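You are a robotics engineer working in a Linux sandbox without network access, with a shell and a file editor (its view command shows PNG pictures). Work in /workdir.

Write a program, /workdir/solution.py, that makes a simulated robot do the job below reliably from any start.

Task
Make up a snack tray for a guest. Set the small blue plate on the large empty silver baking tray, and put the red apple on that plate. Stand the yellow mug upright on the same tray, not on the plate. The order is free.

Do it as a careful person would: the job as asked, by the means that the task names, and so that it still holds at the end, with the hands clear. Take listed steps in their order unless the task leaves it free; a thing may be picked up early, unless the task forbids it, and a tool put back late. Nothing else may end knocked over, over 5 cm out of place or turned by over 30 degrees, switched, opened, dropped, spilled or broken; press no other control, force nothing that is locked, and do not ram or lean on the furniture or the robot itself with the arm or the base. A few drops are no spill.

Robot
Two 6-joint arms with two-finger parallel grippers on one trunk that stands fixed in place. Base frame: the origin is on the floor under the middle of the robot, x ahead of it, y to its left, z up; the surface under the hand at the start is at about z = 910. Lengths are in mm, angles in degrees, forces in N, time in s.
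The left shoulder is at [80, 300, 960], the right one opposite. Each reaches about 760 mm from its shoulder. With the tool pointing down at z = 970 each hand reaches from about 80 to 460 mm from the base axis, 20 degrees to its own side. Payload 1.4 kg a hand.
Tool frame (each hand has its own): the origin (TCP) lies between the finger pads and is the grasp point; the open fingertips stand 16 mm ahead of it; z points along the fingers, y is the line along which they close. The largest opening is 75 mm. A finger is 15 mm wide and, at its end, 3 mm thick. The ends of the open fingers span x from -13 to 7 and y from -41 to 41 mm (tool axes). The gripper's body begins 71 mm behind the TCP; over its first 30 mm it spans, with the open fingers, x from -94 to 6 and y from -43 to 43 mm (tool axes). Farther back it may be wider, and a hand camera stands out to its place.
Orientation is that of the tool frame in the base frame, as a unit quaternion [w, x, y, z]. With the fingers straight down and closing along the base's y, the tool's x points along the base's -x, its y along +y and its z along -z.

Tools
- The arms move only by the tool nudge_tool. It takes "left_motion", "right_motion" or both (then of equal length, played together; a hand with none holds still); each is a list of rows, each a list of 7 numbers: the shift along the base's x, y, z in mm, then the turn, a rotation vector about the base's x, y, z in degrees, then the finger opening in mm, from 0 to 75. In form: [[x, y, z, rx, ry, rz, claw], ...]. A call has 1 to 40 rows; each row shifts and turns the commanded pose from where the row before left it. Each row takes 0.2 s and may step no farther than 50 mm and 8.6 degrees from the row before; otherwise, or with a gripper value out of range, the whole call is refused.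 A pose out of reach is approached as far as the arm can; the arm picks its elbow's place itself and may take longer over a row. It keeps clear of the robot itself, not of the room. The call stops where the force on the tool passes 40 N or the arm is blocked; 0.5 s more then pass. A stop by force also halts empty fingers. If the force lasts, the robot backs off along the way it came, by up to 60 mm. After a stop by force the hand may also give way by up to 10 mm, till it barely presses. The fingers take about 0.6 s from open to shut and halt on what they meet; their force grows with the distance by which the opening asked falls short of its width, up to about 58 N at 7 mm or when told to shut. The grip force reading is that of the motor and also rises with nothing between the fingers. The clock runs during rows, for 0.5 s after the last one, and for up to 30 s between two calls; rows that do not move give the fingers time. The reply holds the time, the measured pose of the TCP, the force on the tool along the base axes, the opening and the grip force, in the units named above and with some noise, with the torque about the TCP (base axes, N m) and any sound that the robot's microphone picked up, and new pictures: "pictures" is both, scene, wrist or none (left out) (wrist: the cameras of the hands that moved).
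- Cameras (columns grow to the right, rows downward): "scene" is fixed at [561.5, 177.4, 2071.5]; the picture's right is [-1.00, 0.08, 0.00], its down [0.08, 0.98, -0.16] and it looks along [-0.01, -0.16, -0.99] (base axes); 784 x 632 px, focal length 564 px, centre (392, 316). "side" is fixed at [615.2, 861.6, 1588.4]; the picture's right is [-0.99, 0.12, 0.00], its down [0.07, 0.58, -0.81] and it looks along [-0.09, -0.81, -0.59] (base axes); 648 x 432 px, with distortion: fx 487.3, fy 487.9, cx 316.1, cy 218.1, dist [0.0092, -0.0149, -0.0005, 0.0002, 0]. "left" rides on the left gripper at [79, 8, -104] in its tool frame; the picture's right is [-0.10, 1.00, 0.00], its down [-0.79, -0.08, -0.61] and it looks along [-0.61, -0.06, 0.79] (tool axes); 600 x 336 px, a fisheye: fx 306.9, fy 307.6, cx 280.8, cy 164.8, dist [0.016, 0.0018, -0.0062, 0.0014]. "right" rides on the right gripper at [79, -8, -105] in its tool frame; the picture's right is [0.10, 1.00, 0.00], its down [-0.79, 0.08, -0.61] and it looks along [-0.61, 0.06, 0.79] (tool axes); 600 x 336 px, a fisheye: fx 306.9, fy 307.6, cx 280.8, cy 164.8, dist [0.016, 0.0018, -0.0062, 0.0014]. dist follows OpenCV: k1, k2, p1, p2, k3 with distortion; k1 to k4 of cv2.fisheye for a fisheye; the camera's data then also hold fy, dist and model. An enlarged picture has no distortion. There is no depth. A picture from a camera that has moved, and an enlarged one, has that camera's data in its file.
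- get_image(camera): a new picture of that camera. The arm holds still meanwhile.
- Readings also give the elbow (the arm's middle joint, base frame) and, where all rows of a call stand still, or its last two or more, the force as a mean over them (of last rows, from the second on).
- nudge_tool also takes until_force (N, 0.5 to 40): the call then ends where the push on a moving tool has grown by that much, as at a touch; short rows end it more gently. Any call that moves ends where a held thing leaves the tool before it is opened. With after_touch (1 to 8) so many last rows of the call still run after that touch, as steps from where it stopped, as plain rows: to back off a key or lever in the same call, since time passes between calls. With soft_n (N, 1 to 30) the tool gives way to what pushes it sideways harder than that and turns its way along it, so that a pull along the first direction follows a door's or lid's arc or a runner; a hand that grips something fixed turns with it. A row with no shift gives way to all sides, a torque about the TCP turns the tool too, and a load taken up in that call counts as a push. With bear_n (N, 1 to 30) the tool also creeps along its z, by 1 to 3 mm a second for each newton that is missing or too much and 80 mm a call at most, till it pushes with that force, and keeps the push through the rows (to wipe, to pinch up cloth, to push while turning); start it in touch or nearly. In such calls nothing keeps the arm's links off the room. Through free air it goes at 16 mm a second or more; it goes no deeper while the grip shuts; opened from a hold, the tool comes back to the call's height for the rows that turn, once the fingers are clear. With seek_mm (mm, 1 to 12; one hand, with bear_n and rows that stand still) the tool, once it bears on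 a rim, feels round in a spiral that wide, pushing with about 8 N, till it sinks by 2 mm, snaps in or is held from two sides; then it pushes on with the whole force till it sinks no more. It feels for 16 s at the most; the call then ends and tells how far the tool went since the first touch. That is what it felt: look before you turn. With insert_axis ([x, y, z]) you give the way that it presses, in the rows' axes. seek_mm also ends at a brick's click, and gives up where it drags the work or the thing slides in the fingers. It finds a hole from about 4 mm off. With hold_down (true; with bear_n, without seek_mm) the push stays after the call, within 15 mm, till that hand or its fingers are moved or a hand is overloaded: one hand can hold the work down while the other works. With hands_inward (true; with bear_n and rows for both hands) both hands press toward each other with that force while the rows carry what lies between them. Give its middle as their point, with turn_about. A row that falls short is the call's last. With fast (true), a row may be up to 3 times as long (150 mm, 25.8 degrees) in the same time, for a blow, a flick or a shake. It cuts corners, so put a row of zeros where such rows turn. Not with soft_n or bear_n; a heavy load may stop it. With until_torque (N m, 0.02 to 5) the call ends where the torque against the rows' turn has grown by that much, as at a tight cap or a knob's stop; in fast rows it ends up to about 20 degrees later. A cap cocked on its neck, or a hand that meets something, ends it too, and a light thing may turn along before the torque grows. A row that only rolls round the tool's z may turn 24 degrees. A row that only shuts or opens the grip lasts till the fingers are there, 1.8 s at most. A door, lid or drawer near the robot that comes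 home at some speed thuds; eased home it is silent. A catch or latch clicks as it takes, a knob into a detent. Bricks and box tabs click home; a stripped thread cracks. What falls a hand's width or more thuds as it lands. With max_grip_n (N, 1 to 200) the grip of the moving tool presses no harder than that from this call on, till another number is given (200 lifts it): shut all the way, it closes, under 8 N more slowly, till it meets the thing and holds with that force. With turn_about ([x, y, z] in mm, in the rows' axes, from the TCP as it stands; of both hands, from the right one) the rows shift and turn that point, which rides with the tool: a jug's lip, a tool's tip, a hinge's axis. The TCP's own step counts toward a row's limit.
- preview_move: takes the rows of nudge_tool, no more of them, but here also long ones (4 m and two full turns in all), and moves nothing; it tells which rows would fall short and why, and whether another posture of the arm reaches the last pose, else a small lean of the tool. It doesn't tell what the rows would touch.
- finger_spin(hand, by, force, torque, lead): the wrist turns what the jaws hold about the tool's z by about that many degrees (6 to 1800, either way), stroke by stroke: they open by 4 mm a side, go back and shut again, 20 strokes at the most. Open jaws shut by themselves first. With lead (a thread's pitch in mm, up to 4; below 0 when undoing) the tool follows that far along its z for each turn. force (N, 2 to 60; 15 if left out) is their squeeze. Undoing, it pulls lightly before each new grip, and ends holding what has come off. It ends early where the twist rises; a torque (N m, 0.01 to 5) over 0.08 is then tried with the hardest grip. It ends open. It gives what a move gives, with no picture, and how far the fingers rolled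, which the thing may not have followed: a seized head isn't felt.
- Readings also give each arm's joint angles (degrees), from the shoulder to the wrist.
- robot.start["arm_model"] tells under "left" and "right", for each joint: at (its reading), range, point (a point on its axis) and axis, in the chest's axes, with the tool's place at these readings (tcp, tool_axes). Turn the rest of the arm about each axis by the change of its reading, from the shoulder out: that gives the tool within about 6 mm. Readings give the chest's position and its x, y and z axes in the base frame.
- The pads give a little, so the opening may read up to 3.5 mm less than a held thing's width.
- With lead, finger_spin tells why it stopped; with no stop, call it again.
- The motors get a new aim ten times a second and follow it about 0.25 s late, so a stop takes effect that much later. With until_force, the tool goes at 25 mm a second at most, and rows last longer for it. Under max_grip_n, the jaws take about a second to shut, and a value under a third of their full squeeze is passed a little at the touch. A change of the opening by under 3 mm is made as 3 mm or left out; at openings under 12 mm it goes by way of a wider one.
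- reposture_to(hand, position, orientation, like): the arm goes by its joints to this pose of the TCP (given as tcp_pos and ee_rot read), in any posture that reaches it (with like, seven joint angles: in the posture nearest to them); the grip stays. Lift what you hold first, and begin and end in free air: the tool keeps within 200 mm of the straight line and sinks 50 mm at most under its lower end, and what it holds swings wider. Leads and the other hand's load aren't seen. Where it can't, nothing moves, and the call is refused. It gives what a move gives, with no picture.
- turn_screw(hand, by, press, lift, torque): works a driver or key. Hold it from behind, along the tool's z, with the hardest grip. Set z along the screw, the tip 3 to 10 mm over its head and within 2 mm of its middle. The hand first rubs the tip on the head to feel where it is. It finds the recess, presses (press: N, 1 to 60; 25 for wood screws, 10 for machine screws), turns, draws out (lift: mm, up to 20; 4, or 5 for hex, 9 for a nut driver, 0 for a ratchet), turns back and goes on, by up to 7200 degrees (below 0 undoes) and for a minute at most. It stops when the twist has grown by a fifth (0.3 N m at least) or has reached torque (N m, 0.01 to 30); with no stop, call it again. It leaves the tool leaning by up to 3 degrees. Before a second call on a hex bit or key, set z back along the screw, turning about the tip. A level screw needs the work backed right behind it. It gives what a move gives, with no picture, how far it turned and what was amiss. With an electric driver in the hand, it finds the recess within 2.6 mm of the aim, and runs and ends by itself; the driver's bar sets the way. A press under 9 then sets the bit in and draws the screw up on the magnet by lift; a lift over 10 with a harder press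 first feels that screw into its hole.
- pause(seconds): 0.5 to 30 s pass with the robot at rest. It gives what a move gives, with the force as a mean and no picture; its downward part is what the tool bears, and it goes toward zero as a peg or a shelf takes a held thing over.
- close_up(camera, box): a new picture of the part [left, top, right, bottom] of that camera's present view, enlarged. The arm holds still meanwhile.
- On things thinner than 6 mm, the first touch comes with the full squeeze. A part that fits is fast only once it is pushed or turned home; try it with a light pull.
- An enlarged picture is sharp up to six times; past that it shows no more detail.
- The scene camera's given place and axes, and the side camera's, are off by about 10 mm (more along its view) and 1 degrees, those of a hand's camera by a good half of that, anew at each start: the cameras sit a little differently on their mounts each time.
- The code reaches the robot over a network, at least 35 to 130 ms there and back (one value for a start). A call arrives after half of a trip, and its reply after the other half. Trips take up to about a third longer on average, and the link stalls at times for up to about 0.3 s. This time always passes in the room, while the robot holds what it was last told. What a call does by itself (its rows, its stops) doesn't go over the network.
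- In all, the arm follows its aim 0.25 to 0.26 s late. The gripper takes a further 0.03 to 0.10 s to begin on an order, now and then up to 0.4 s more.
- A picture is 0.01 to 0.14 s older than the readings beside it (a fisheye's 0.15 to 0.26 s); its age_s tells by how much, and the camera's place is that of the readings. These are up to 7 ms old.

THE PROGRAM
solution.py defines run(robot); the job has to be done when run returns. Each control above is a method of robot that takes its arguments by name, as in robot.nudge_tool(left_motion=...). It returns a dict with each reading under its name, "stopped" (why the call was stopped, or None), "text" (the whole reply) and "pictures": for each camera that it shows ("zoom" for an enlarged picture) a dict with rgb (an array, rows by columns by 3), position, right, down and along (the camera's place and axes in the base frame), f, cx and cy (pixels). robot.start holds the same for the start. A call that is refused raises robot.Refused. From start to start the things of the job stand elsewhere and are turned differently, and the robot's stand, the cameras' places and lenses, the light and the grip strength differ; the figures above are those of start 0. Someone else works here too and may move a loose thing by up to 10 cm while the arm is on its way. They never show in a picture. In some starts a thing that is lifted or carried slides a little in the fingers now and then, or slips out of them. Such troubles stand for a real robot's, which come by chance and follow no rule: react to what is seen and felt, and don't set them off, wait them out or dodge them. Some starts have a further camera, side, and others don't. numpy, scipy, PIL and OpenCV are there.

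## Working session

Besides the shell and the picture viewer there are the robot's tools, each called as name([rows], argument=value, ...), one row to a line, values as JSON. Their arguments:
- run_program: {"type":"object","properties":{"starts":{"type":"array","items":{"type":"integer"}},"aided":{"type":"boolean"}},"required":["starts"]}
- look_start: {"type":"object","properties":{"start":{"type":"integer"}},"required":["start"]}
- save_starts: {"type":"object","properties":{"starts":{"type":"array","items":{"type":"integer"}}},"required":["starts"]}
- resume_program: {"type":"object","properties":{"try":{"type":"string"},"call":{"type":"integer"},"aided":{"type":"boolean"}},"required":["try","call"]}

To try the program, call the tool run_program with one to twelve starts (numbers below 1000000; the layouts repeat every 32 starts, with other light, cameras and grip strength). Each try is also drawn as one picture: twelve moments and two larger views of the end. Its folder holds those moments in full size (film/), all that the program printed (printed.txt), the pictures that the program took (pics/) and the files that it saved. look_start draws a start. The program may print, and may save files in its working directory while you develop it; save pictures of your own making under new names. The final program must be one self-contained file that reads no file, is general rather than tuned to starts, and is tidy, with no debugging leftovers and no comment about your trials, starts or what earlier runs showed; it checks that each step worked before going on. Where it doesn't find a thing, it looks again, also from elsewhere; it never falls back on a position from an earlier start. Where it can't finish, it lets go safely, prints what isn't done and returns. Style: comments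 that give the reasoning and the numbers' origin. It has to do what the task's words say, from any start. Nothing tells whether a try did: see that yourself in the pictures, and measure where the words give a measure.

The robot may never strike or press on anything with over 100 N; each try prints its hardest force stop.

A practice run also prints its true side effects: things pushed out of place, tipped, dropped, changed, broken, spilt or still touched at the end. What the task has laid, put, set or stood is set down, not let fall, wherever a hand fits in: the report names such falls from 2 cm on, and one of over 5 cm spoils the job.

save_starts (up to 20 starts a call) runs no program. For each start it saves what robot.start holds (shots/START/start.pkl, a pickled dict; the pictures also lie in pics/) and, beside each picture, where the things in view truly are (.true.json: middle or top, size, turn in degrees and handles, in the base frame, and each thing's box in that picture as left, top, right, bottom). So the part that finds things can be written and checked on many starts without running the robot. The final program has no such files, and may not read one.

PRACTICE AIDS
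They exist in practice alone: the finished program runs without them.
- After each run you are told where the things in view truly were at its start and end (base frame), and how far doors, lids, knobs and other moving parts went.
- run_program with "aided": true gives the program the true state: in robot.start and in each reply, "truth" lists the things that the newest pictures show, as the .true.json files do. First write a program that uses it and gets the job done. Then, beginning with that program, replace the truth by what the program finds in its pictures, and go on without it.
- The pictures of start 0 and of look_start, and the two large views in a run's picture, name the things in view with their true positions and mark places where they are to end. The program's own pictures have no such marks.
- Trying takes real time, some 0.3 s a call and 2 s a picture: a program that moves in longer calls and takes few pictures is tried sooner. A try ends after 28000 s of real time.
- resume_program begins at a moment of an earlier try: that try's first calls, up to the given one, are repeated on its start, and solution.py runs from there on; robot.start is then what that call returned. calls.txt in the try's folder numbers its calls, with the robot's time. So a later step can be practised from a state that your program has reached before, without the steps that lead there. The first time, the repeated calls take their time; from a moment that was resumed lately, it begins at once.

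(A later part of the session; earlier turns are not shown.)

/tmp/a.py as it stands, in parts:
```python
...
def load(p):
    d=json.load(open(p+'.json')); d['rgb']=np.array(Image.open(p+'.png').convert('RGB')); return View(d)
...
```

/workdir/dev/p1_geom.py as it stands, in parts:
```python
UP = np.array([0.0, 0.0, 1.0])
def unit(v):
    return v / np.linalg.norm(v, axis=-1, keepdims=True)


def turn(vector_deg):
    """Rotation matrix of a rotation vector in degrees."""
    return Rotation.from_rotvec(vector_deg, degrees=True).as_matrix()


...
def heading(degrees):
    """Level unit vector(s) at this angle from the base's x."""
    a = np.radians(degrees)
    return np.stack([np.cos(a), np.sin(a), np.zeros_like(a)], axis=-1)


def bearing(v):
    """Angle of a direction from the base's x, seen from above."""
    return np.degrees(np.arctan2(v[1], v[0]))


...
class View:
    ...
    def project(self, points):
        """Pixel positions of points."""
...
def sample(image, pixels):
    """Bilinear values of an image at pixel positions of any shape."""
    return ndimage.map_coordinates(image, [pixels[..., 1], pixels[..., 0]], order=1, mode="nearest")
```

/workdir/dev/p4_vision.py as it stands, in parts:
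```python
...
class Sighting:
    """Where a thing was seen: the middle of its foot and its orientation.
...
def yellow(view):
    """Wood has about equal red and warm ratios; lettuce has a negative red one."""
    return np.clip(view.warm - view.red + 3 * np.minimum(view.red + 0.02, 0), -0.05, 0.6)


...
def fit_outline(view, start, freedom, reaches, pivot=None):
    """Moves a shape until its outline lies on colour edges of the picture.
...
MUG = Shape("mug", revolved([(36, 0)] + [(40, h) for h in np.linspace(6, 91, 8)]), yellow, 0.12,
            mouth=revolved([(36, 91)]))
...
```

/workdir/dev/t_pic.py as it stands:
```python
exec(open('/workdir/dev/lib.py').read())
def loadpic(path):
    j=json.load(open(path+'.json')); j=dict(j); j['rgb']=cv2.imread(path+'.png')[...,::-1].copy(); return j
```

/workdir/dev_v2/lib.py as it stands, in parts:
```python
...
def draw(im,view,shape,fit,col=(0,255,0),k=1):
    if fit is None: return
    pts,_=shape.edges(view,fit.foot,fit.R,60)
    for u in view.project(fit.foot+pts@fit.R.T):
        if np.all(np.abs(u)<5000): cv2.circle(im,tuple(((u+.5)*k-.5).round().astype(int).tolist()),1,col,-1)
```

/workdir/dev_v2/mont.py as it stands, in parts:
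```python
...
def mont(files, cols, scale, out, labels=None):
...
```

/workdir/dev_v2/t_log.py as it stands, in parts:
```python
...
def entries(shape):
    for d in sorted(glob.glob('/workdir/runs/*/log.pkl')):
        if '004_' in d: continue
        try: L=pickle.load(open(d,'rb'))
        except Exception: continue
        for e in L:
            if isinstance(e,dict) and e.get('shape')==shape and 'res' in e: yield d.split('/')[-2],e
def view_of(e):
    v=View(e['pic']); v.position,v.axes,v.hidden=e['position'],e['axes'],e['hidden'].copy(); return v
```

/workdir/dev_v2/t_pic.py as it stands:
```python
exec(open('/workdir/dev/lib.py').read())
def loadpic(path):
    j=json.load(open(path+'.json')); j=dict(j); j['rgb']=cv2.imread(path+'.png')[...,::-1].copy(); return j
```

```bash
cd /workdir && grep -n "" runs/049_start496/log.txt | sed -n '/PLAN left mug/,$p' | cut -c1-230 | tail -32; echo; grep -n "" runs/049_start478/log.txt | sed -n '/PLAN left mug/,$p' | cut -c1-230 | head -70
```

```text
84:135 PLAN left mug mug_first False cost 0.54 1.11 tilt 42.0 yaw 0 y [0. 1. 0.]
85:144    move 9 to [ 393.2  259.9 1097. ] tilt 41.0 err [ 0.6  1.6 -4.1] zmax 1101.0
86:147  v23 locate mug [460.2 305.  916.8] d [35.2  7.3 -6.3] up [-2.9  1.2] m0.89 v0.81 tool [ 37.8  44.7 140.6] w40.0 T[445.5 312.1 956. ] tilt0 yaw134
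87:147    offset [36.7  4.1  6.8] 
88:147 PLAN left mug mug_first False cost 0.75 1.54 tilt 46.0 yaw 1 y [-0.  1.  0.]
89:153  v24 locate mug [459.1 308.9 918.7] d [-1.1  4.   1.9] up [-3.2  1.3] m0.82 v0.77 tool [55.5 42.3 97.3] w40.0 T[445.5 312.1 956. ] tilt0 yaw134
90:156  v25 locate mug [456.3 311.  918.8] d [-2.8  2.1  0.1] up [-2.7  0.9] m0.73 v0.80 tool [38.  39.6 60.9] w40.0 T[445.5 312.1 956. ] tilt0 yaw134
91:156    offset [32.8 10.2  8.8] 
92:159    settle [ 432.9  274.7 1035.5] err [-0.6  0.3 -4.7] [ 0.1  1.  -0. ] sag [ 0.1 -0.4  0.1 -0.4 -0.2 -0.2]
93:162    grip 0.0 8.2 59.2 [451.3 276.3 997.6]
94:166  v26 locate mug NONE T[445.3 308.8 977. ] tilt0 yaw133
95:169    move 10 to [ 459.2  152.9 1030.2] tilt 47.0 err [ 1.  -1.4  2.8] zmax 1030.0
96:170  v27 locate mug NONE T[468.  187.4 990. ] tilt0 yaw113
97:173    move 10 to [ 468.8   28.7 1030.2] tilt 47.0 err [-0.3  0.6 -2.4] zmax 1030.0
98:173  v28 locate mug [487.   48.4 945.6] d [-8.4 -7.9 -2.9] up [7.4 3.4] m0.76 v0.67 tool [24.1 32.5 28.6] w6.8 T[494.7  60.  981. ] tilt5 yaw89
99:173    bearings [21.4 -0.2  8.8]
100:178    move 12 to [ 464.4  -98.4 1052.7] tilt 50.0 err [-0.8  3.3  0.6] zmax 1053.0
101:179  v29 locate mug [500.5 -84.3 976. ] d [2.5 0.1 0.4] up [-0.3 -0.8] m0.77 v0.69 tool [23.4 34.  29.2] w6.8 T[ 502.7  -75.4 1010. ] tilt10 yaw66
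102:179    bearings [ 8.3 -2.1  8.8]
103:184   LOWER to [ 449.8  -99.4 1001. ] tilt 51.0 yaw -58
104:189      down [1021.3, 1013.8, 1010.3, 1010.2, 1010.2]
105:190    grip 40.0 39.8 0.2 [ 456.  -105.9 1011.1]
106:197    move 20 to [ 222.5  394.  1064.2] tilt 34.0 err [-0.1 -1.7  4. ] zmax 1096.0
107:197    stem 0/0 T[626. -99. 949.] tilt0 yaw-76
108:197 v30 SURVEY tray [ 592.4 -127.8  910. ] 5 m0.78 | plate [ 626.7 -101.4  914. ] m0.90 | mug [ 488.6 -106.8  914. ] m0.81 h35 | apple [ 622.3 -104.   919. ] m0.52 clutter 128
109:197    stem 0/0 T[626. -99. 949.] tilt0 yaw-76
110:197 v31 SURVEY tray [ 592.4 -127.7  910. ] 5 m0.81 | plate [ 626.6 -101.3  914. ] m0.90 | mug [ 488.7 -106.7  914. ] m0.82 h35 | apple [ 622.1 -103.8  919. ] m0.67 clutter 128

32:66 PLAN left mug mug_first True cost 0.04 0.08 tilt 26.0 yaw -3 y [0. 1. 0.]
33:74    move 9 to [ 409.1  245.3 1089.4] tilt 25.0 err [-3.6 -0.7 -5. ] zmax 1106.0
34:77  v10 locate mug [443.8 272.8 905.7] d [ 9.5 -9.3 -4.3] up [-0.  0.] m0.91 v0.83 tool [ 23.   29.9 136.4] w40.0 T[441.9 272.8 956. ] tilt0 yaw160
35:77    offset [ 0.6  2.6 -4.3] 
36:77 PLAN left mug mug_first True cost 0.11 0.18 tilt 30.0 yaw -4 y [0.1 1.  0. ]
37:82  v11 locate mug [444.7 273.3 905.9] d [0.9 0.5 0.3] up [-0.5  0.3] m0.86 v0.80 tool [ 35.1  39.1 109.9] w40.0 T[441.9 272.8 956. ] tilt0 yaw160
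38:84  v12 locate mug NONE T[524.3 253.  956. ] tilt0 yaw164
39:84 TROUBLE the mug is not seen where it was
40:84 recover at [ 425.4  236.  1027.5] 40.0 T[524.3 253.  956. ] tilt0 yaw164
41:85    grip 40.0 40.0 0.1 [ 425.4  236.  1027.4]
42:89    move 9 to [ 222.6  394.  1064.3] tilt 33.0 err [-2.7 -1.4  2.2] zmax 1097.0
43:89 recovered T[524.3 253.  956. ] tilt0 yaw164
44:89    stem 0/0 T[634. 269. 940.] tilt0 yaw-34
45:89 v13 SURVEY tray [583.5  24.1 910. ] -11 m1.00 | plate [610.9  41.  914. ] m0.97 | mug [526. 251. 910.] m0.88 h165 | apple [634.4 266.8 910. ] m0.91 clutter 134
46:89 PLAN left mug mug_first True cost 0.11 0.18 tilt 30.0 yaw -6 y [0.1 1.  0. ]
47:97    move 11 to [ 504.8  294.  1083.9] tilt 29.0 err [ 2.5 -2.2 -4.7] zmax 1120.0
48:100  v14 locate mug [521.4 250.1 908.4] d [-5.1 -3.6  2.7] up [2.3 0.6] m0.94 v0.79 tool [ 44.6 -39.4 119.2] w40.0 T[524.3 253.  956. ] tilt0 yaw164
49:100    offset [-4.5 -0.9 -1.6] 
50:100 PLAN left mug mug_first True cost 0.11 0.17 tilt 30.0 yaw -6 y [0.1 1.  0. ]
51:103  v15 locate mug [526.2 252.6 906.6] d [ 4.7  2.5 -1.7] up [-0.4 -0.2] m0.88 v0.81 tool [ 32.9  41.5 111.7] w40.0 T[524.3 253.  956. ] tilt0 yaw164
52:105  v16 locate mug [527.  252.8 907. ] d [0.8 0.2 0.3] up [-0.  0.] m0.89 v0.79 tool [23.1 37.2 74. ] w40.0 T[524.3 253.  956. ] tilt0 yaw164
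53:105    offset [ 1.   1.8 -3. ] 
54:110    grip 0.0 4.8 50.3 [517.4 215.7 989.1]
55:114  v17 locate mug [525.2 253.6 935.4] d [-0.8  2.   2. ] up [-0.4 -2. ] m0.85 v0.65 tool [13.7 37.9 32.3] w4.8 T[520.5 251.  983. ] tilt3 yaw167
56:118    move 11 to [ 479.1   93.2 1036.7] tilt 31.0 err [-0.8 -1.3  3.5] zmax 1037.0
57:118  v18 locate mug [501.7 123.8 957.1] d [ 4.8 -0.8 -1.9] up [-3.1  0.5] m0.83 v0.67 tool [12.  38.8 35.5] w4.2 T[ 493.6  123.  1004. ] tilt3 yaw150
58:118    bearings [ 3.9  3.4 -3. ]
59:124    move 10 to [ 438.5  -22.  1039.1] tilt 28.0 err [ 2.3  0.6 -0.8] zmax 1039.0
60:125  v19 locate mug [471.6   1.4 953.8] d [ 1.  -0.9 -0.3] up [-0.2 -0.3] m0.80 v0.68 tool [11.1 38.9 36.3] w4.2 T[ 465.1    1.8 1002. ] tilt1 yaw128
61:125    bearings [ 3.8  4.  -3. ]
62:131   LOWER to [439.1 -22.  995.4] tilt 28.0 yaw -48
63:136      down [1012.5, 1006.0, 998.3, 997.4, 997.3]
64:138    grip 40.0 40.3 0.1 [438.4 -22.2 996.9]
65:146    move 17 to [ 222.6  394.  1064.3] tilt 33.0 err [-2.6  0.  -2.7] zmax 1120.0
66:146    stem 0/0 T[634. 269. 940.] tilt0 yaw-34
67:146 v20 SURVEY tray [583.5  24.1 910. ] -11 m1.00 | plate [610.8  40.9 914. ] m0.98 | mug [467.6  -3.3 914. ] m0.83 h125 | apple [634.9 267.1 910. ] m1.00 clutter 135
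68:146 PLAN left apple mug_first False cost 0.3 0.31 tilt 52.0 yaw -3 y [0.1 1.  0. ]
69:156    move 15 to [ 568.   274.6 1011.3] tilt 52.0 err [ 1.1 -2.6 -1.9] zmax 1087.0
70:159  v21 locate apple [637.2 267.1 904. ] d [-1.6 -4.  -2.9] up [0. 0.] m1.13 v0.00 tool [ 17.2  -1.  100.3] w75.0 T[634. 269. 940.] tilt0 yaw-34
71:159    offset [ 2.2  0.  -6. ] 
72:159 PLAN left apple mug_first False cost 0.3 0.31 tilt 52.0 yaw -3 y [0.1 1.  0. ]
73:163  v22 locate apple [635.9 267.4 905.1] d [-1.3  0.3  1.1] up [0. 0.] m1.16 v0.00 tool [-1.8 -0.1 87.4] w75.0 T[634. 269. 940.] tilt0 yaw-34
74:166  v23 locate apple [637.6 269.2 905.5] d [1.7 1.8 0.4] up [0. 0.] m1.31 v0.00 tool [-1.   1.2 52.8] w75.0 T[634. 269. 940.] tilt0 yaw-34
75:170  v24 locate apple [635.7 270.6 906.5] d [-1.9  1.4  1. ] up [0. 0.] m1.41 v0.00 tool [ 0.4  1.1 24.2] w75.0 T[634. 269. 940.] tilt0 yaw-34
76:170    offset [ 0.8  3.6 -3.5] 
77:174    apple in tool [2.6 0.1 4.9]
78:176      hold 63.3 28.3 [-3.3 -1.5  0.6] 0 tooltilt 52.0
79:176    grip 0.0 63.3 28.3 [632.6 270.6 937.8]
80:176      hold 63.3 28.2 [-2.7 -0.8  0.6] 0 tooltilt 52.0
81:177      hold 63.3 28.6 [-1.2 -1.   0.9] 2 tooltilt 50.0
82:179    TEXT ['stopped in row 2 (left hand): the held thing left the tool; the commanded pose is now the measured one']
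83:179      hold 40.9 0.6 [30.4  0.3 19.8] 0 tooltilt 54.0
84:179 TROUBLE the left arm stopped: stopped in row 2 (left hand): the held thing left the tool; the commanded pose is now the measured one
85:179 recover at [636.6 269.4 976.2] 40.9 T[635. 270. 940.] tilt0 yaw-38
86:180    grip 75.0 75.0 0.0 [638.5 269.5 977.8]
87:186    move 15 to [ 222.6  394.  1064.3] tilt 34.0 err [-1.6  2.1  1.9] zmax 1091.0
88:186 recovered T[635. 270. 940.] tilt0 yaw-37
89:186    stem 0/0 T[635. 270. 940.] tilt0 yaw-37
90:186 v25 SURVEY tray [583.5  24.1 910. ] -11 m1.00 | plate [610.8  40.9 914. ] m0.98 | mug [467.7  -3.2 914. ] m0.82 h125 | apple [635.9 267.9 910. ] m1.00 clutter 134
91:186 PLAN left apple mug_first False cost 0.3 0.31 tilt 52.0 yaw -3 y [0. 1. 0.]
92:195    move 15 to [ 566.   275.  1010.8] tilt 51.0 err [-3.4 -7.1 -3.5] zmax 1091.0
93:198  v26 locate apple [638.9 267.8 903.8] d [ 2.2 -3.7 -2.8] up [0. 0.] m1.11 v0.00 tool [  9.1   4.5 105.6] w75.0 T[635. 270. 940.] tilt0 yaw-37
94:198    offset [ 3.  -0.1 -6.2] 
95:198 PLAN left apple mug_first False cost 0.3 0.31 tilt 52.0 yaw -3 y [0.1 1.  0. ]
96:202  v27 locate apple [637.9 270.9 904.6] d [-1.   3.2  0.9] up [0. 0.] m1.11 v0.00 tool [-2.3  4.6 86.4] w75.0 T[635. 270. 940.] tilt0 yaw-37
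97:206  v28 locate apple [638.1 270.3 906.2] d [ 0.2 -0.7  1.6] up [0. 0.] m1.33 v0.00 tool [-1.2 -0.5 51.3] w75.0 T[635. 270. 940.] tilt0 yaw-37
98:209  v29 locate apple [637.  270.  906.2] d [-1.2 -0.3 -0. ] up [0. 0.] m1.40 v0.00 tool [ 0.7 -0.5 25.5] w75.0 T[635. 270. 940.] tilt0 yaw-37
99:209    offset [ 1.1  2.1 -3.8] 
100:212    apple in tool [2.1 0.3 3.7]
101:214      hold 62.4 28.3 [ 0.5  1.3 -0.5] 0 tooltilt 52.0
```

```bash
cd /workdir && cat dev/lib.py | head -60; cat dev/t_held.py; cat dev/mont.py; ls runs | wc -l; ls runs/*/log.pkl | wc -l; df -h /workdir | tail -1; nproc
```

```text
import os,pickle,sys,json,time
exec(''.join(open('/workdir/dev/'+f).read() for f in sorted(os.listdir('/workdir/dev')) if f.startswith('p') and f[1].isdigit() and f.endswith('.py')))
sys.path.insert(0,'/workdir/dev')
from mont import mont
np.set_printoptions(precision=1, suppress=True, linewidth=170)
def draw(im,view,shape,fit,col=(0,255,0),k=1):
    if fit is None: return
    pts,_=shape.edges(view,fit.foot,fit.R,60)
    for u in view.project(fit.foot+pts@fit.R.T):
        if np.all(np.abs(u)<5000): cv2.circle(im,tuple(((u+.5)*k-.5).round().astype(int).tolist()),1,col,-1)
exec(open('/workdir/dev/t_log.py').read())
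import multiprocessing as mp
SH={'plate':PLATE,'mug':MUG}; NM={'plate':'small plate','mug':'mug'}
def new(view, held, p, R):
    down = unit(R[2, 1] * R[:, 1] - UP)
    starts=[held.shifted(s*down) for s in ((0,10,20) if held.shape is MUG else (0,))]
    for a in (-24,-12,12,24):
        c=turn(a*R[:,1]); starts.append(Sighting(held.shape,p+c@(held.foot-p),c@held.R))
    return [fit_outline(view, s, [2, 2, 2, 5, 5, 5], (8, 5, 4, 3, 3), pivot=p) for s in starts]
def one(x):
    d,e=x; v=view_of(e); held=Sighting(SH[e['shape']],e['foot'],e['footR']); t=e['truth'].get(NM[e['shape']])
    old=locate_held(v,held,e['p'],e['R']); fits=new(v,held,e['p'],e['R'])
    return dict(d=d,n=e['n'],truth=t and t['tilt'],held=held.tilt,old=old and (old.matched,old.tilt),fits=[(f.matched,f.visible,f.tilt,np.linalg.norm(f.foot-held.foot),(f.foot-held.foot)[2]) for f in fits])
if __name__=='__main__':
    X=[(d,e) for d,e in entries(sys.argv[1]) if e['opening']==0 and d[:3] in('015','016','019','020')]
    with mp.Pool(2) as P: out=P.map(one,X)
    pickle.dump(out,open(f'/tmp/held_{sys.argv[1]}.pkl','wb'))
    print(len(out),'old found',sum(o['old'] is not None for o in out))
    n=0
    for o in out:
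        f=o['fits']; k=max(range(len(f)),key=lambda k:f[k][0]+0.15*(k==0)); n+=f[k][0]>=0.75
        if k or f[k][0]<0.75 or (o['truth'] is not None and abs(o['truth']-f[k][2])>6): print(o['d'][9:],o['n'],'T',o['truth'],'held%.0f'%o['held'],'k',k,'m%.2f v%.2f tilt%.0f d%.0f dz%.0f'%f[k],'m0 %.2f'%f[0][0])
    print('new found',n)
import sys, cv2, numpy as np
def mont(files, cols, scale, out, labels=None):
    ims=[]
    for i,f in enumerate(files):
        im=cv2.imread(f) if isinstance(f,str) else f
        im=cv2.resize(im,None,fx=scale,fy=scale,interpolation=cv2.INTER_AREA if scale<1 else cv2.INTER_CUBIC)
        if labels: cv2.putText(im,str(labels[i]),(5,20),0,0.7,(0,255,255),2)
        ims.append(im)
    h=max(i.shape[0] for i in ims); w=max(i.shape[1] for i in ims)
    rows=(len(ims)+cols-1)//cols
    M=np.zeros((rows*h,cols*w,3),np.uint8)
    for k,im in enumerate(ims):
        M[k//cols*h:k//cols*h+im.shape[0],k%cols*w:k%cols*w+im.shape[1]]=im
    cv2.imwrite(out,M)
if __name__=='__main__':
    mont(sys.argv[4:],int(sys.argv[2]),float(sys.argv[3]),sys.argv[1],[f.split('/')[-1][:-4] for f in sys.argv[4:]])
230
175
/dev/vda        252G   13G   70G  15% /
2
```

```bash
cd /workdir && cat dev/t_log.py; cat > dev/t_mug0.py <<'E'
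exec(open('/workdir/dev/t_log.py').read())
out=[]
for d,e in entries('mug'):
    if e['opening']==0:
        e=dict(e); e['d']=d; out.append(e)
pickle.dump(out,open('/workdir/dev/mug_held.pkl','wb'))
print(len(out), sum('mug' in e['truth'] for e in out))
E
python3 dev/t_mug0.py
```

```text
exec(open('/workdir/dev/t_pic.py').read())
import glob
def entries(shape):
    for d in sorted(glob.glob('/workdir/runs/*/log.pkl')):
        if '004_' in d: continue
        try: L=pickle.load(open(d,'rb'))
        except Exception: continue
        for e in L:
            if isinstance(e,dict) and e.get('shape')==shape and 'res' in e: yield d.split('/')[-2],e
def view_of(e):
    v=View(e['pic']); v.position,v.axes,v.hidden=e['position'],e['axes'],e['hidden'].copy(); return v
650 351
```

```bash
cd /workdir && cat > dev/t_mug1.py <<'E'
exec(open('/workdir/dev/lib.py').read())
X=pickle.load(open('/workdir/dev/mug_held.pkl','rb'))
from itertools import groupby
none=sum(e['res'] is None for e in X); print('none',none,len(X))
tl=np.array([np.degrees(np.arccos(-e['R'][2,2])) for e in X]); no=np.array([e['res'] is None for e in X])
for a in range(5,65,10): m=(tl>=a)&(tl<a+10); print(a,m.sum(),no[m].mean().round(2) if m.any() else '')
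for d,g in groupby(X,key=lambda e:e['d']):
    g=list(g); w=[e['width'] for e in g]
    s=''
    if 'mug' in g[0]['truth']:
        c=np.array([e['R'].T@(np.array(e['truth']['mug']['centre'])-e['p']) for e in g])
        dz=[(e['R']@(k-c[0]))[2] for e,k in zip(g,c)]
        s=f"dz {np.array(dz)} tilt {[e['truth']['mug']['tilt'] for e in g]}"
        flag=min(dz)<-7 or max(e['truth']['mug']['tilt'] for e in g)>9
    else: flag=False
    if flag or max(w)-min(w)>1.6: print(d,f"T{np.degrees(np.arccos(-g[0]['R'][2,2])):.0f}",'w',w,s,['-' if e['res'] is None else round((e['res'][0]-e['foot'])[2]) for e in g])
E
python3 dev/t_mug1.py
```

```text
none 173 650
5 0 
15 141 0.32
25 287 0.2
35 194 0.3
45 24 0.46
55 3 0.33
009_start9 T39 w [8.2, 7.8, 7.5, 7.2, 6.5] dz [  0.    1.6   3.4   3.4 -13. ] tilt [2, 2, 3, 2, 4] [1, 0, 0, 1, -2]
015_start127 T42 w [8.2, 8.2, 8.2, 7.4] dz [ 0.   0.4 -0.4 -8. ] tilt [1, 1, 2, 2] [-3, 3, 0, -1]
016_start130 T32 w [6.1, 6.1, 7.0, 7.0] dz [ 0.   0.8  0.  -1.1] tilt [2, 2, 14, 2] [2, 0, 1, '-']
016_start137 T35 w [7.8, 7.8, 4.2, 4.2, 4.2, 4.0] dz [  0.    2.3 -25.5 -10.7  -6.8  -2.1] tilt [3, 3, 18, 8, 4, 1] [1, '-', '-', -4, '-', '-']
016_start148 T27 w [4.8, 4.0, 5.6, 5.6, 5.6] dz [ 0.  -6.9 -2.3 -0.   0.7] tilt [3, 2, 17, 7, 2] [5, -6, 4, '-', 0]
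027_start302 T44 w [9.7, 9.7, 9.7, 9.7, 8.6, 8.6] dz [ 0.   0.1 -0.7 -2.3 -8.7 -8.3] tilt [2, 2, 3, 4, 1, 3] ['-', '-', '-', '-', '-', '-']
034_start457 T38 w [6.1, 6.1, 5.4, 5.4, 4.3, 4.2] dz [ 0.   0.2 31.3 21.4  8.6 -7.2] tilt [1, 2, 31, 23, 12, 4] [4, 0, '-', '-', 2, 0]
042_start432 T45 w [8.6, 7.9, 7.6, 7.3] dz [  0.   -2.6 -10.3 -14.7] tilt [1, 3, 3, 4] [1, -1, -6, -3]
046_start467 T43 w [8.3, 7.4, 6.3, 6.3]  [3, -1, 0, 0]
046_start469 T23 w [7.0, 3.1, 3.1, 3.1, 3.0]  [4, -26, 0, 0, -5]
046_start472 T24 w [3.1, 7.3, 7.3, 7.3]  [-21, 6, '-', '-']
049_start496 T48 w [8.2, 8.2, 6.8, 6.8] dz [ 0.  -0.2 -4.4 -6.6] tilt [0, 0, 5, 10] ['-', '-', -3, 0]
```

```bash
cd /workdir && cat > dev/t_mug2.py <<'E'
exec(open('/workdir/dev/t_log.py').read())
X=pickle.load(open('/workdir/dev/mug_held.pkl','rb'))
rng=np.random.default_rng(1)
N=[e for e in X if e['res'] is None]
sel=[N[i] for i in rng.choice(len(N),8,replace=False)]+[e for e in X if e['d'] in('016_start137',)][2:4]+[e for e in X if e['d'] in('034_start457',)][2:3]+[e for e in X if e['d'] in('046_start469',)][1:2]
ims=[]
for e in sel:
    v=view_of(e); im=v.rgb[...,::-1].copy(); draw(im,v,MUG,Sighting(MUG,e['foot'],e['footR'])); ims.append(im)
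mont(ims,3,0.8,'/tmp/a.png',[f"{e['d']} {e['n']}" for e in sel])
E
python3 dev/t_mug2.py
```

```text
(no output)
```

View /tmp/a.png

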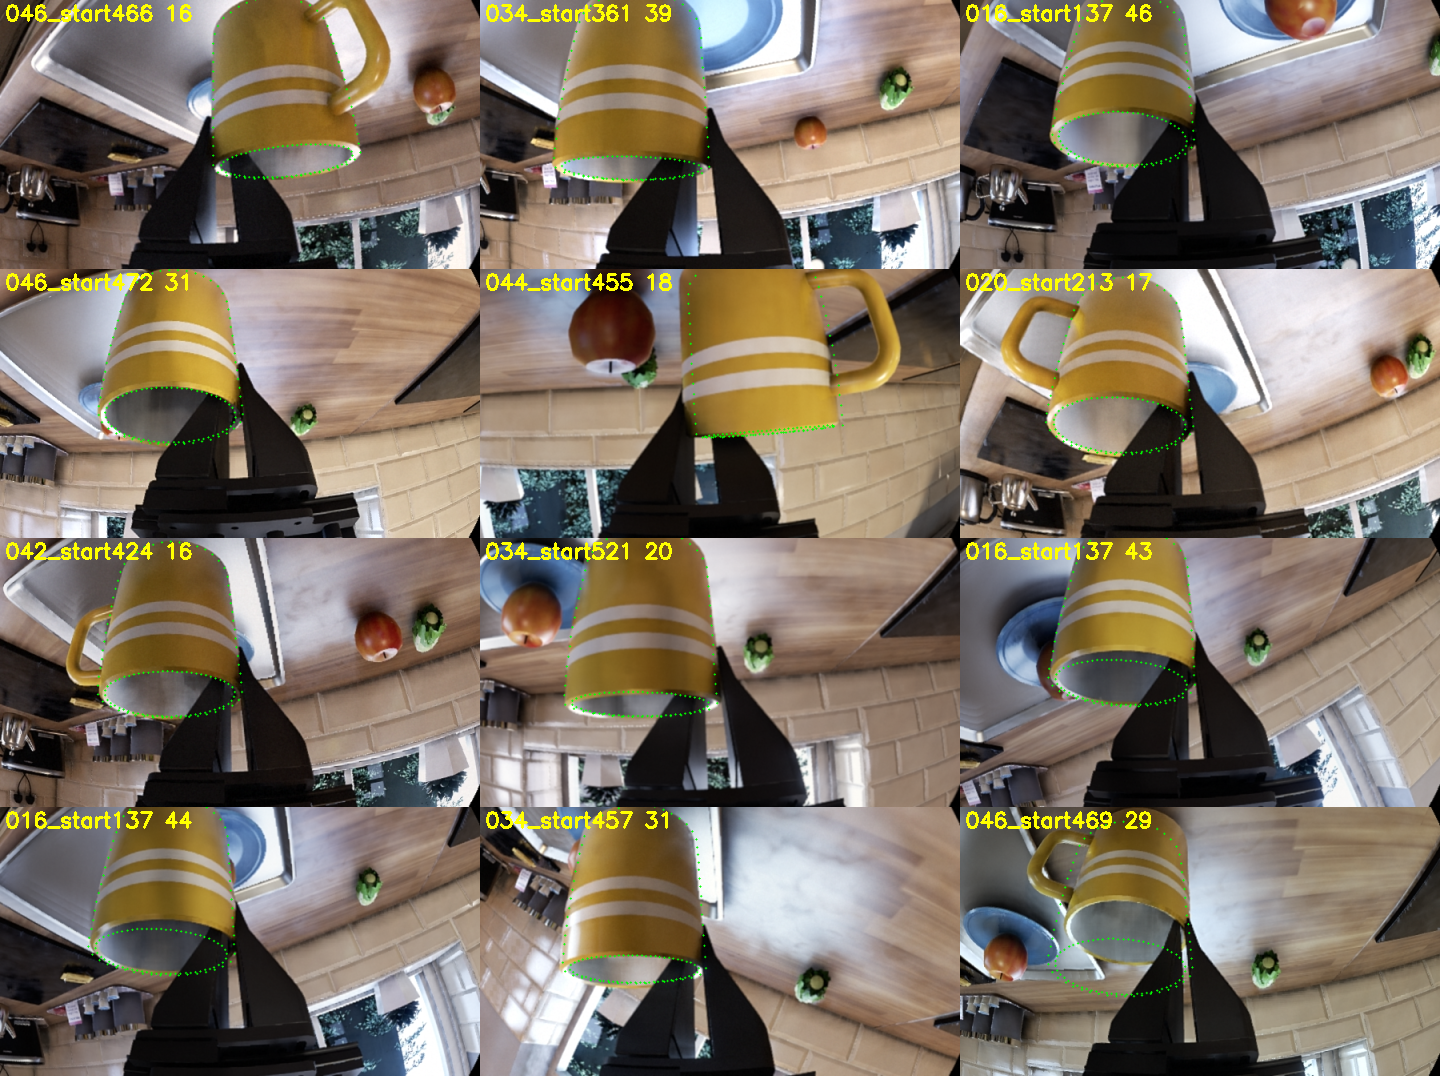

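```bash
cd /workdir && cat > dev/t_mug3.py <<'E'
exec(open('/workdir/dev/t_log.py').read())
X=pickle.load(open('/workdir/dev/mug_held.pkl','rb'))
H=np.arange(30,100,0.5); P=[]; C=[]
for e in X:
    if e['res'] is None or e['res'][2]<0.85: continue
    v=view_of(e); foot,R=e['res'][:2]
    b=bearing(R.T@(v.position-foot))
    pts=40*heading(b+np.arange(-30,31,10.))[:,None]+H[:,None]*UP
    px=v.project(foot+pts@R.T); c=np.median(sample(yellow(v),px),0); P.append(c)
P=np.array(P); print(len(P))
for h,a,b,c in zip(H,*np.percentile(P,[10,50,90],axis=0)): 
    if 48<h<95: print(h,'%.2f %.2f %.2f'%(a,b,c),end=' | ')
E
python3 dev/t_mug3.py
```

```text
106
48.5 0.52 0.60 0.60 | 49.0 0.53 0.60 0.60 | 49.5 0.53 0.60 0.60 | 50.0 0.54 0.60 0.60 | 50.5 0.54 0.60 0.60 | 51.0 0.52 0.60 0.60 | 51.5 0.49 0.60 0.60 | 52.0 0.36 0.60 0.60 | 52.5 0.20 0.60 0.60 | 53.0 0.11 0.57 0.60 | 53.5 0.05 0.49 0.60 | 54.0 0.03 0.32 0.55 | 54.5 0.01 0.16 0.45 | 55.0 -0.01 0.07 0.29 | 55.5 -0.02 0.05 0.17 | 56.0 -0.02 0.03 0.09 | 56.5 -0.03 0.02 0.07 | 57.0 -0.04 0.02 0.06 | 57.5 -0.04 0.02 0.07 | 58.0 -0.04 0.02 0.07 | 58.5 -0.04 0.02 0.08 | 59.0 -0.03 0.02 0.10 | 59.5 -0.03 0.03 0.18 | 60.0 -0.02 0.05 0.35 | 60.5 -0.00 0.10 0.52 | 61.0 0.03 0.20 0.60 | 61.5 0.08 0.37 0.60 | 62.0 0.18 0.54 0.60 | 62.5 0.34 0.60 0.60 | 63.0 0.49 0.60 0.60 | 63.5 0.57 0.60 0.60 | 64.0 0.59 0.60 0.60 | 64.5 0.60 0.60 0.60 | 65.0 0.59 0.60 0.60 | 65.5 0.53 0.60 0.60 | 66.0 0.38 0.60 0.60 | 66.5 0.18 0.56 0.60 | 67.0 0.09 0.38 0.59 | 67.5 0.03 0.19 0.51 | 68.0 0.00 0.09 0.33 | 68.5 -0.02 0.05 0.17 | 69.0 -0.03 0.03 0.08 | 69.5 -0.04 0.02 0.07 | 70.0 -0.04 0.02 0.07 | 70.5 -0.04 0.02 0.06 | 71.0 -0.04 0.02 0.06 | 71.5 -0.04 0.02 0.06 | 72.0 -0.04 0.02 0.06 | 72.5 -0.04 0.02 0.08 | 73.0 -0.03 0.03 0.15 | 73.5 -0.01 0.07 0.32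 | 74.0 0.02 0.16 0.53 | 74.5 0.08 0.37 0.60 | 75.0 0.21 0.56 0.60 | 75.5 0.43 0.60 0.60 | 76.0 0.58 0.60 0.60 | 76.5 0.60 0.60 0.60 | 77.0 0.60 0.60 0.60 | 77.5 0.60 0.60 0.60 | 78.0 0.60 0.60 0.60 | 78.5 0.60 0.60 0.60 | 79.0 0.60 0.60 0.60 | 79.5 0.60 0.60 0.60 | 80.0 0.60 0.60 0.60 | 80.5 0.60 0.60 0.60 | 81.0 0.60 0.60 0.60 | 81.5 0.60 0.60 0.60 | 82.0 0.60 0.60 0.60 | 82.5 0.60 0.60 0.60 | 83.0 0.60 0.60 0.60 | 83.5 0.60 0.60 0.60 | 84.0 0.60 0.60 0.60 | 84.5 0.60 0.60 0.60 | 85.0 0.60 0.60 0.60 | 85.5 0.60 0.60 0.60 | 86.0 0.60 0.60 0.60 | 86.5 0.60 0.60 0.60 | 87.0 0.60 0.60 0.60 | 87.5 0.60 0.60 0.60 | 88.0 0.60 0.60 0.60 | 88.5 0.60 0.60 0.60 | 89.0 0.60 0.60 0.60 | 89.5 0.60 0.60 0.60 | 90.0 0.60 0.60 0.60 | 90.5 0.60 0.60 0.60 | 91.0 0.59 0.60 0.60 | 91.5 0.48 0.60 0.60 | 92.0 0.24 0.59 0.60 | 92.5 0.05 0.52 0.60 | 93.0 -0.02 0.38 0.58 | 93.5 -0.03 0.16 0.48 | 94.0 -0.04 0.03 0.32 | 94.5 -0.05 -0.01 0.15 | 
```

```bash
cd /workdir && cat > dev/t_mug4.py <<'E'
exec(open('/workdir/dev/t_log.py').read())
import multiprocessing as mp
class Striped(Shape):
    """The mug from close by, where the edges of its stripes and of its rim's near side are the sharpest."""
    def edges(self, view, foot, R):
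        points, normals = super().edges(view, foot, R, 60)
        arc = 40 * heading(bearing(R.T @ (view.position - foot)) + np.linspace(-55, 55, 12))
        for height, way in ((54, 1), (61.5, -1), (67, 1), (74.5, -1), (92.5, 1)):
            ring = arc + height * UP
            along = np.gradient(view.project(foot + ring @ R.T), axis=0)
            points, normals = np.vstack([points, ring]), np.vstack([normals, way * unit(along[:, ::-1] * [1, -1])])
        return points, normals
HM=Striped('mug',MUG.surface,yellow,0.12)
def new(view,held,p,R):
    fits=[]
    for slide in (0,6,12,18,24):
        for swing in (0,-12,12):
            c=turn(swing*R[:,1])
            s=Sighting(HM,p+c@(held.foot-slide*held.R[:,2]-p),c@held.R)
            fits.append(fit_outline(view,s,[3,3,3,5,5,0],(5,4,3,3),pivot=p))
    return fits
def one(e):
    v=view_of(e); held=Sighting(MUG,e['foot'],e['footR']); t=time.time()
    f=new(v,held,e['p'],e['R']); tip=e['p']+15*e['R'][:,2]
    return dict(t=time.time()-t,fits=[(x.matched,x.visible,x.foot,x.R,92-(tip-x.foot)@x.R[:,2]) for x in f])
if __name__=='__main__':
    X=pickle.load(open('/workdir/dev/mug_held.pkl','rb'))
    X=X[::int(sys.argv[1])]
    with mp.Pool(2) as P: out=P.map(one,X)
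    pickle.dump((X,out),open('/tmp/mug4.pkl','wb'))
    m=np.array([[f[0] for f in o['fits']] for o in out]); print('t',np.mean([o['t'] for o in out]),'best',np.percentile(m.max(1)*100,[0,1,5,25,50,75]),'first',np.percentile(m[:,0]*100,[0,1,5,25,50,75]))
E
python3 dev/t_mug4.py 10
```

```text
t 0.3831473057086651 best [64.6 69.1 73.8 80.4 85.3 89.9] first [49.5 59.1 71.6 78.7 82.8 87.4]
```

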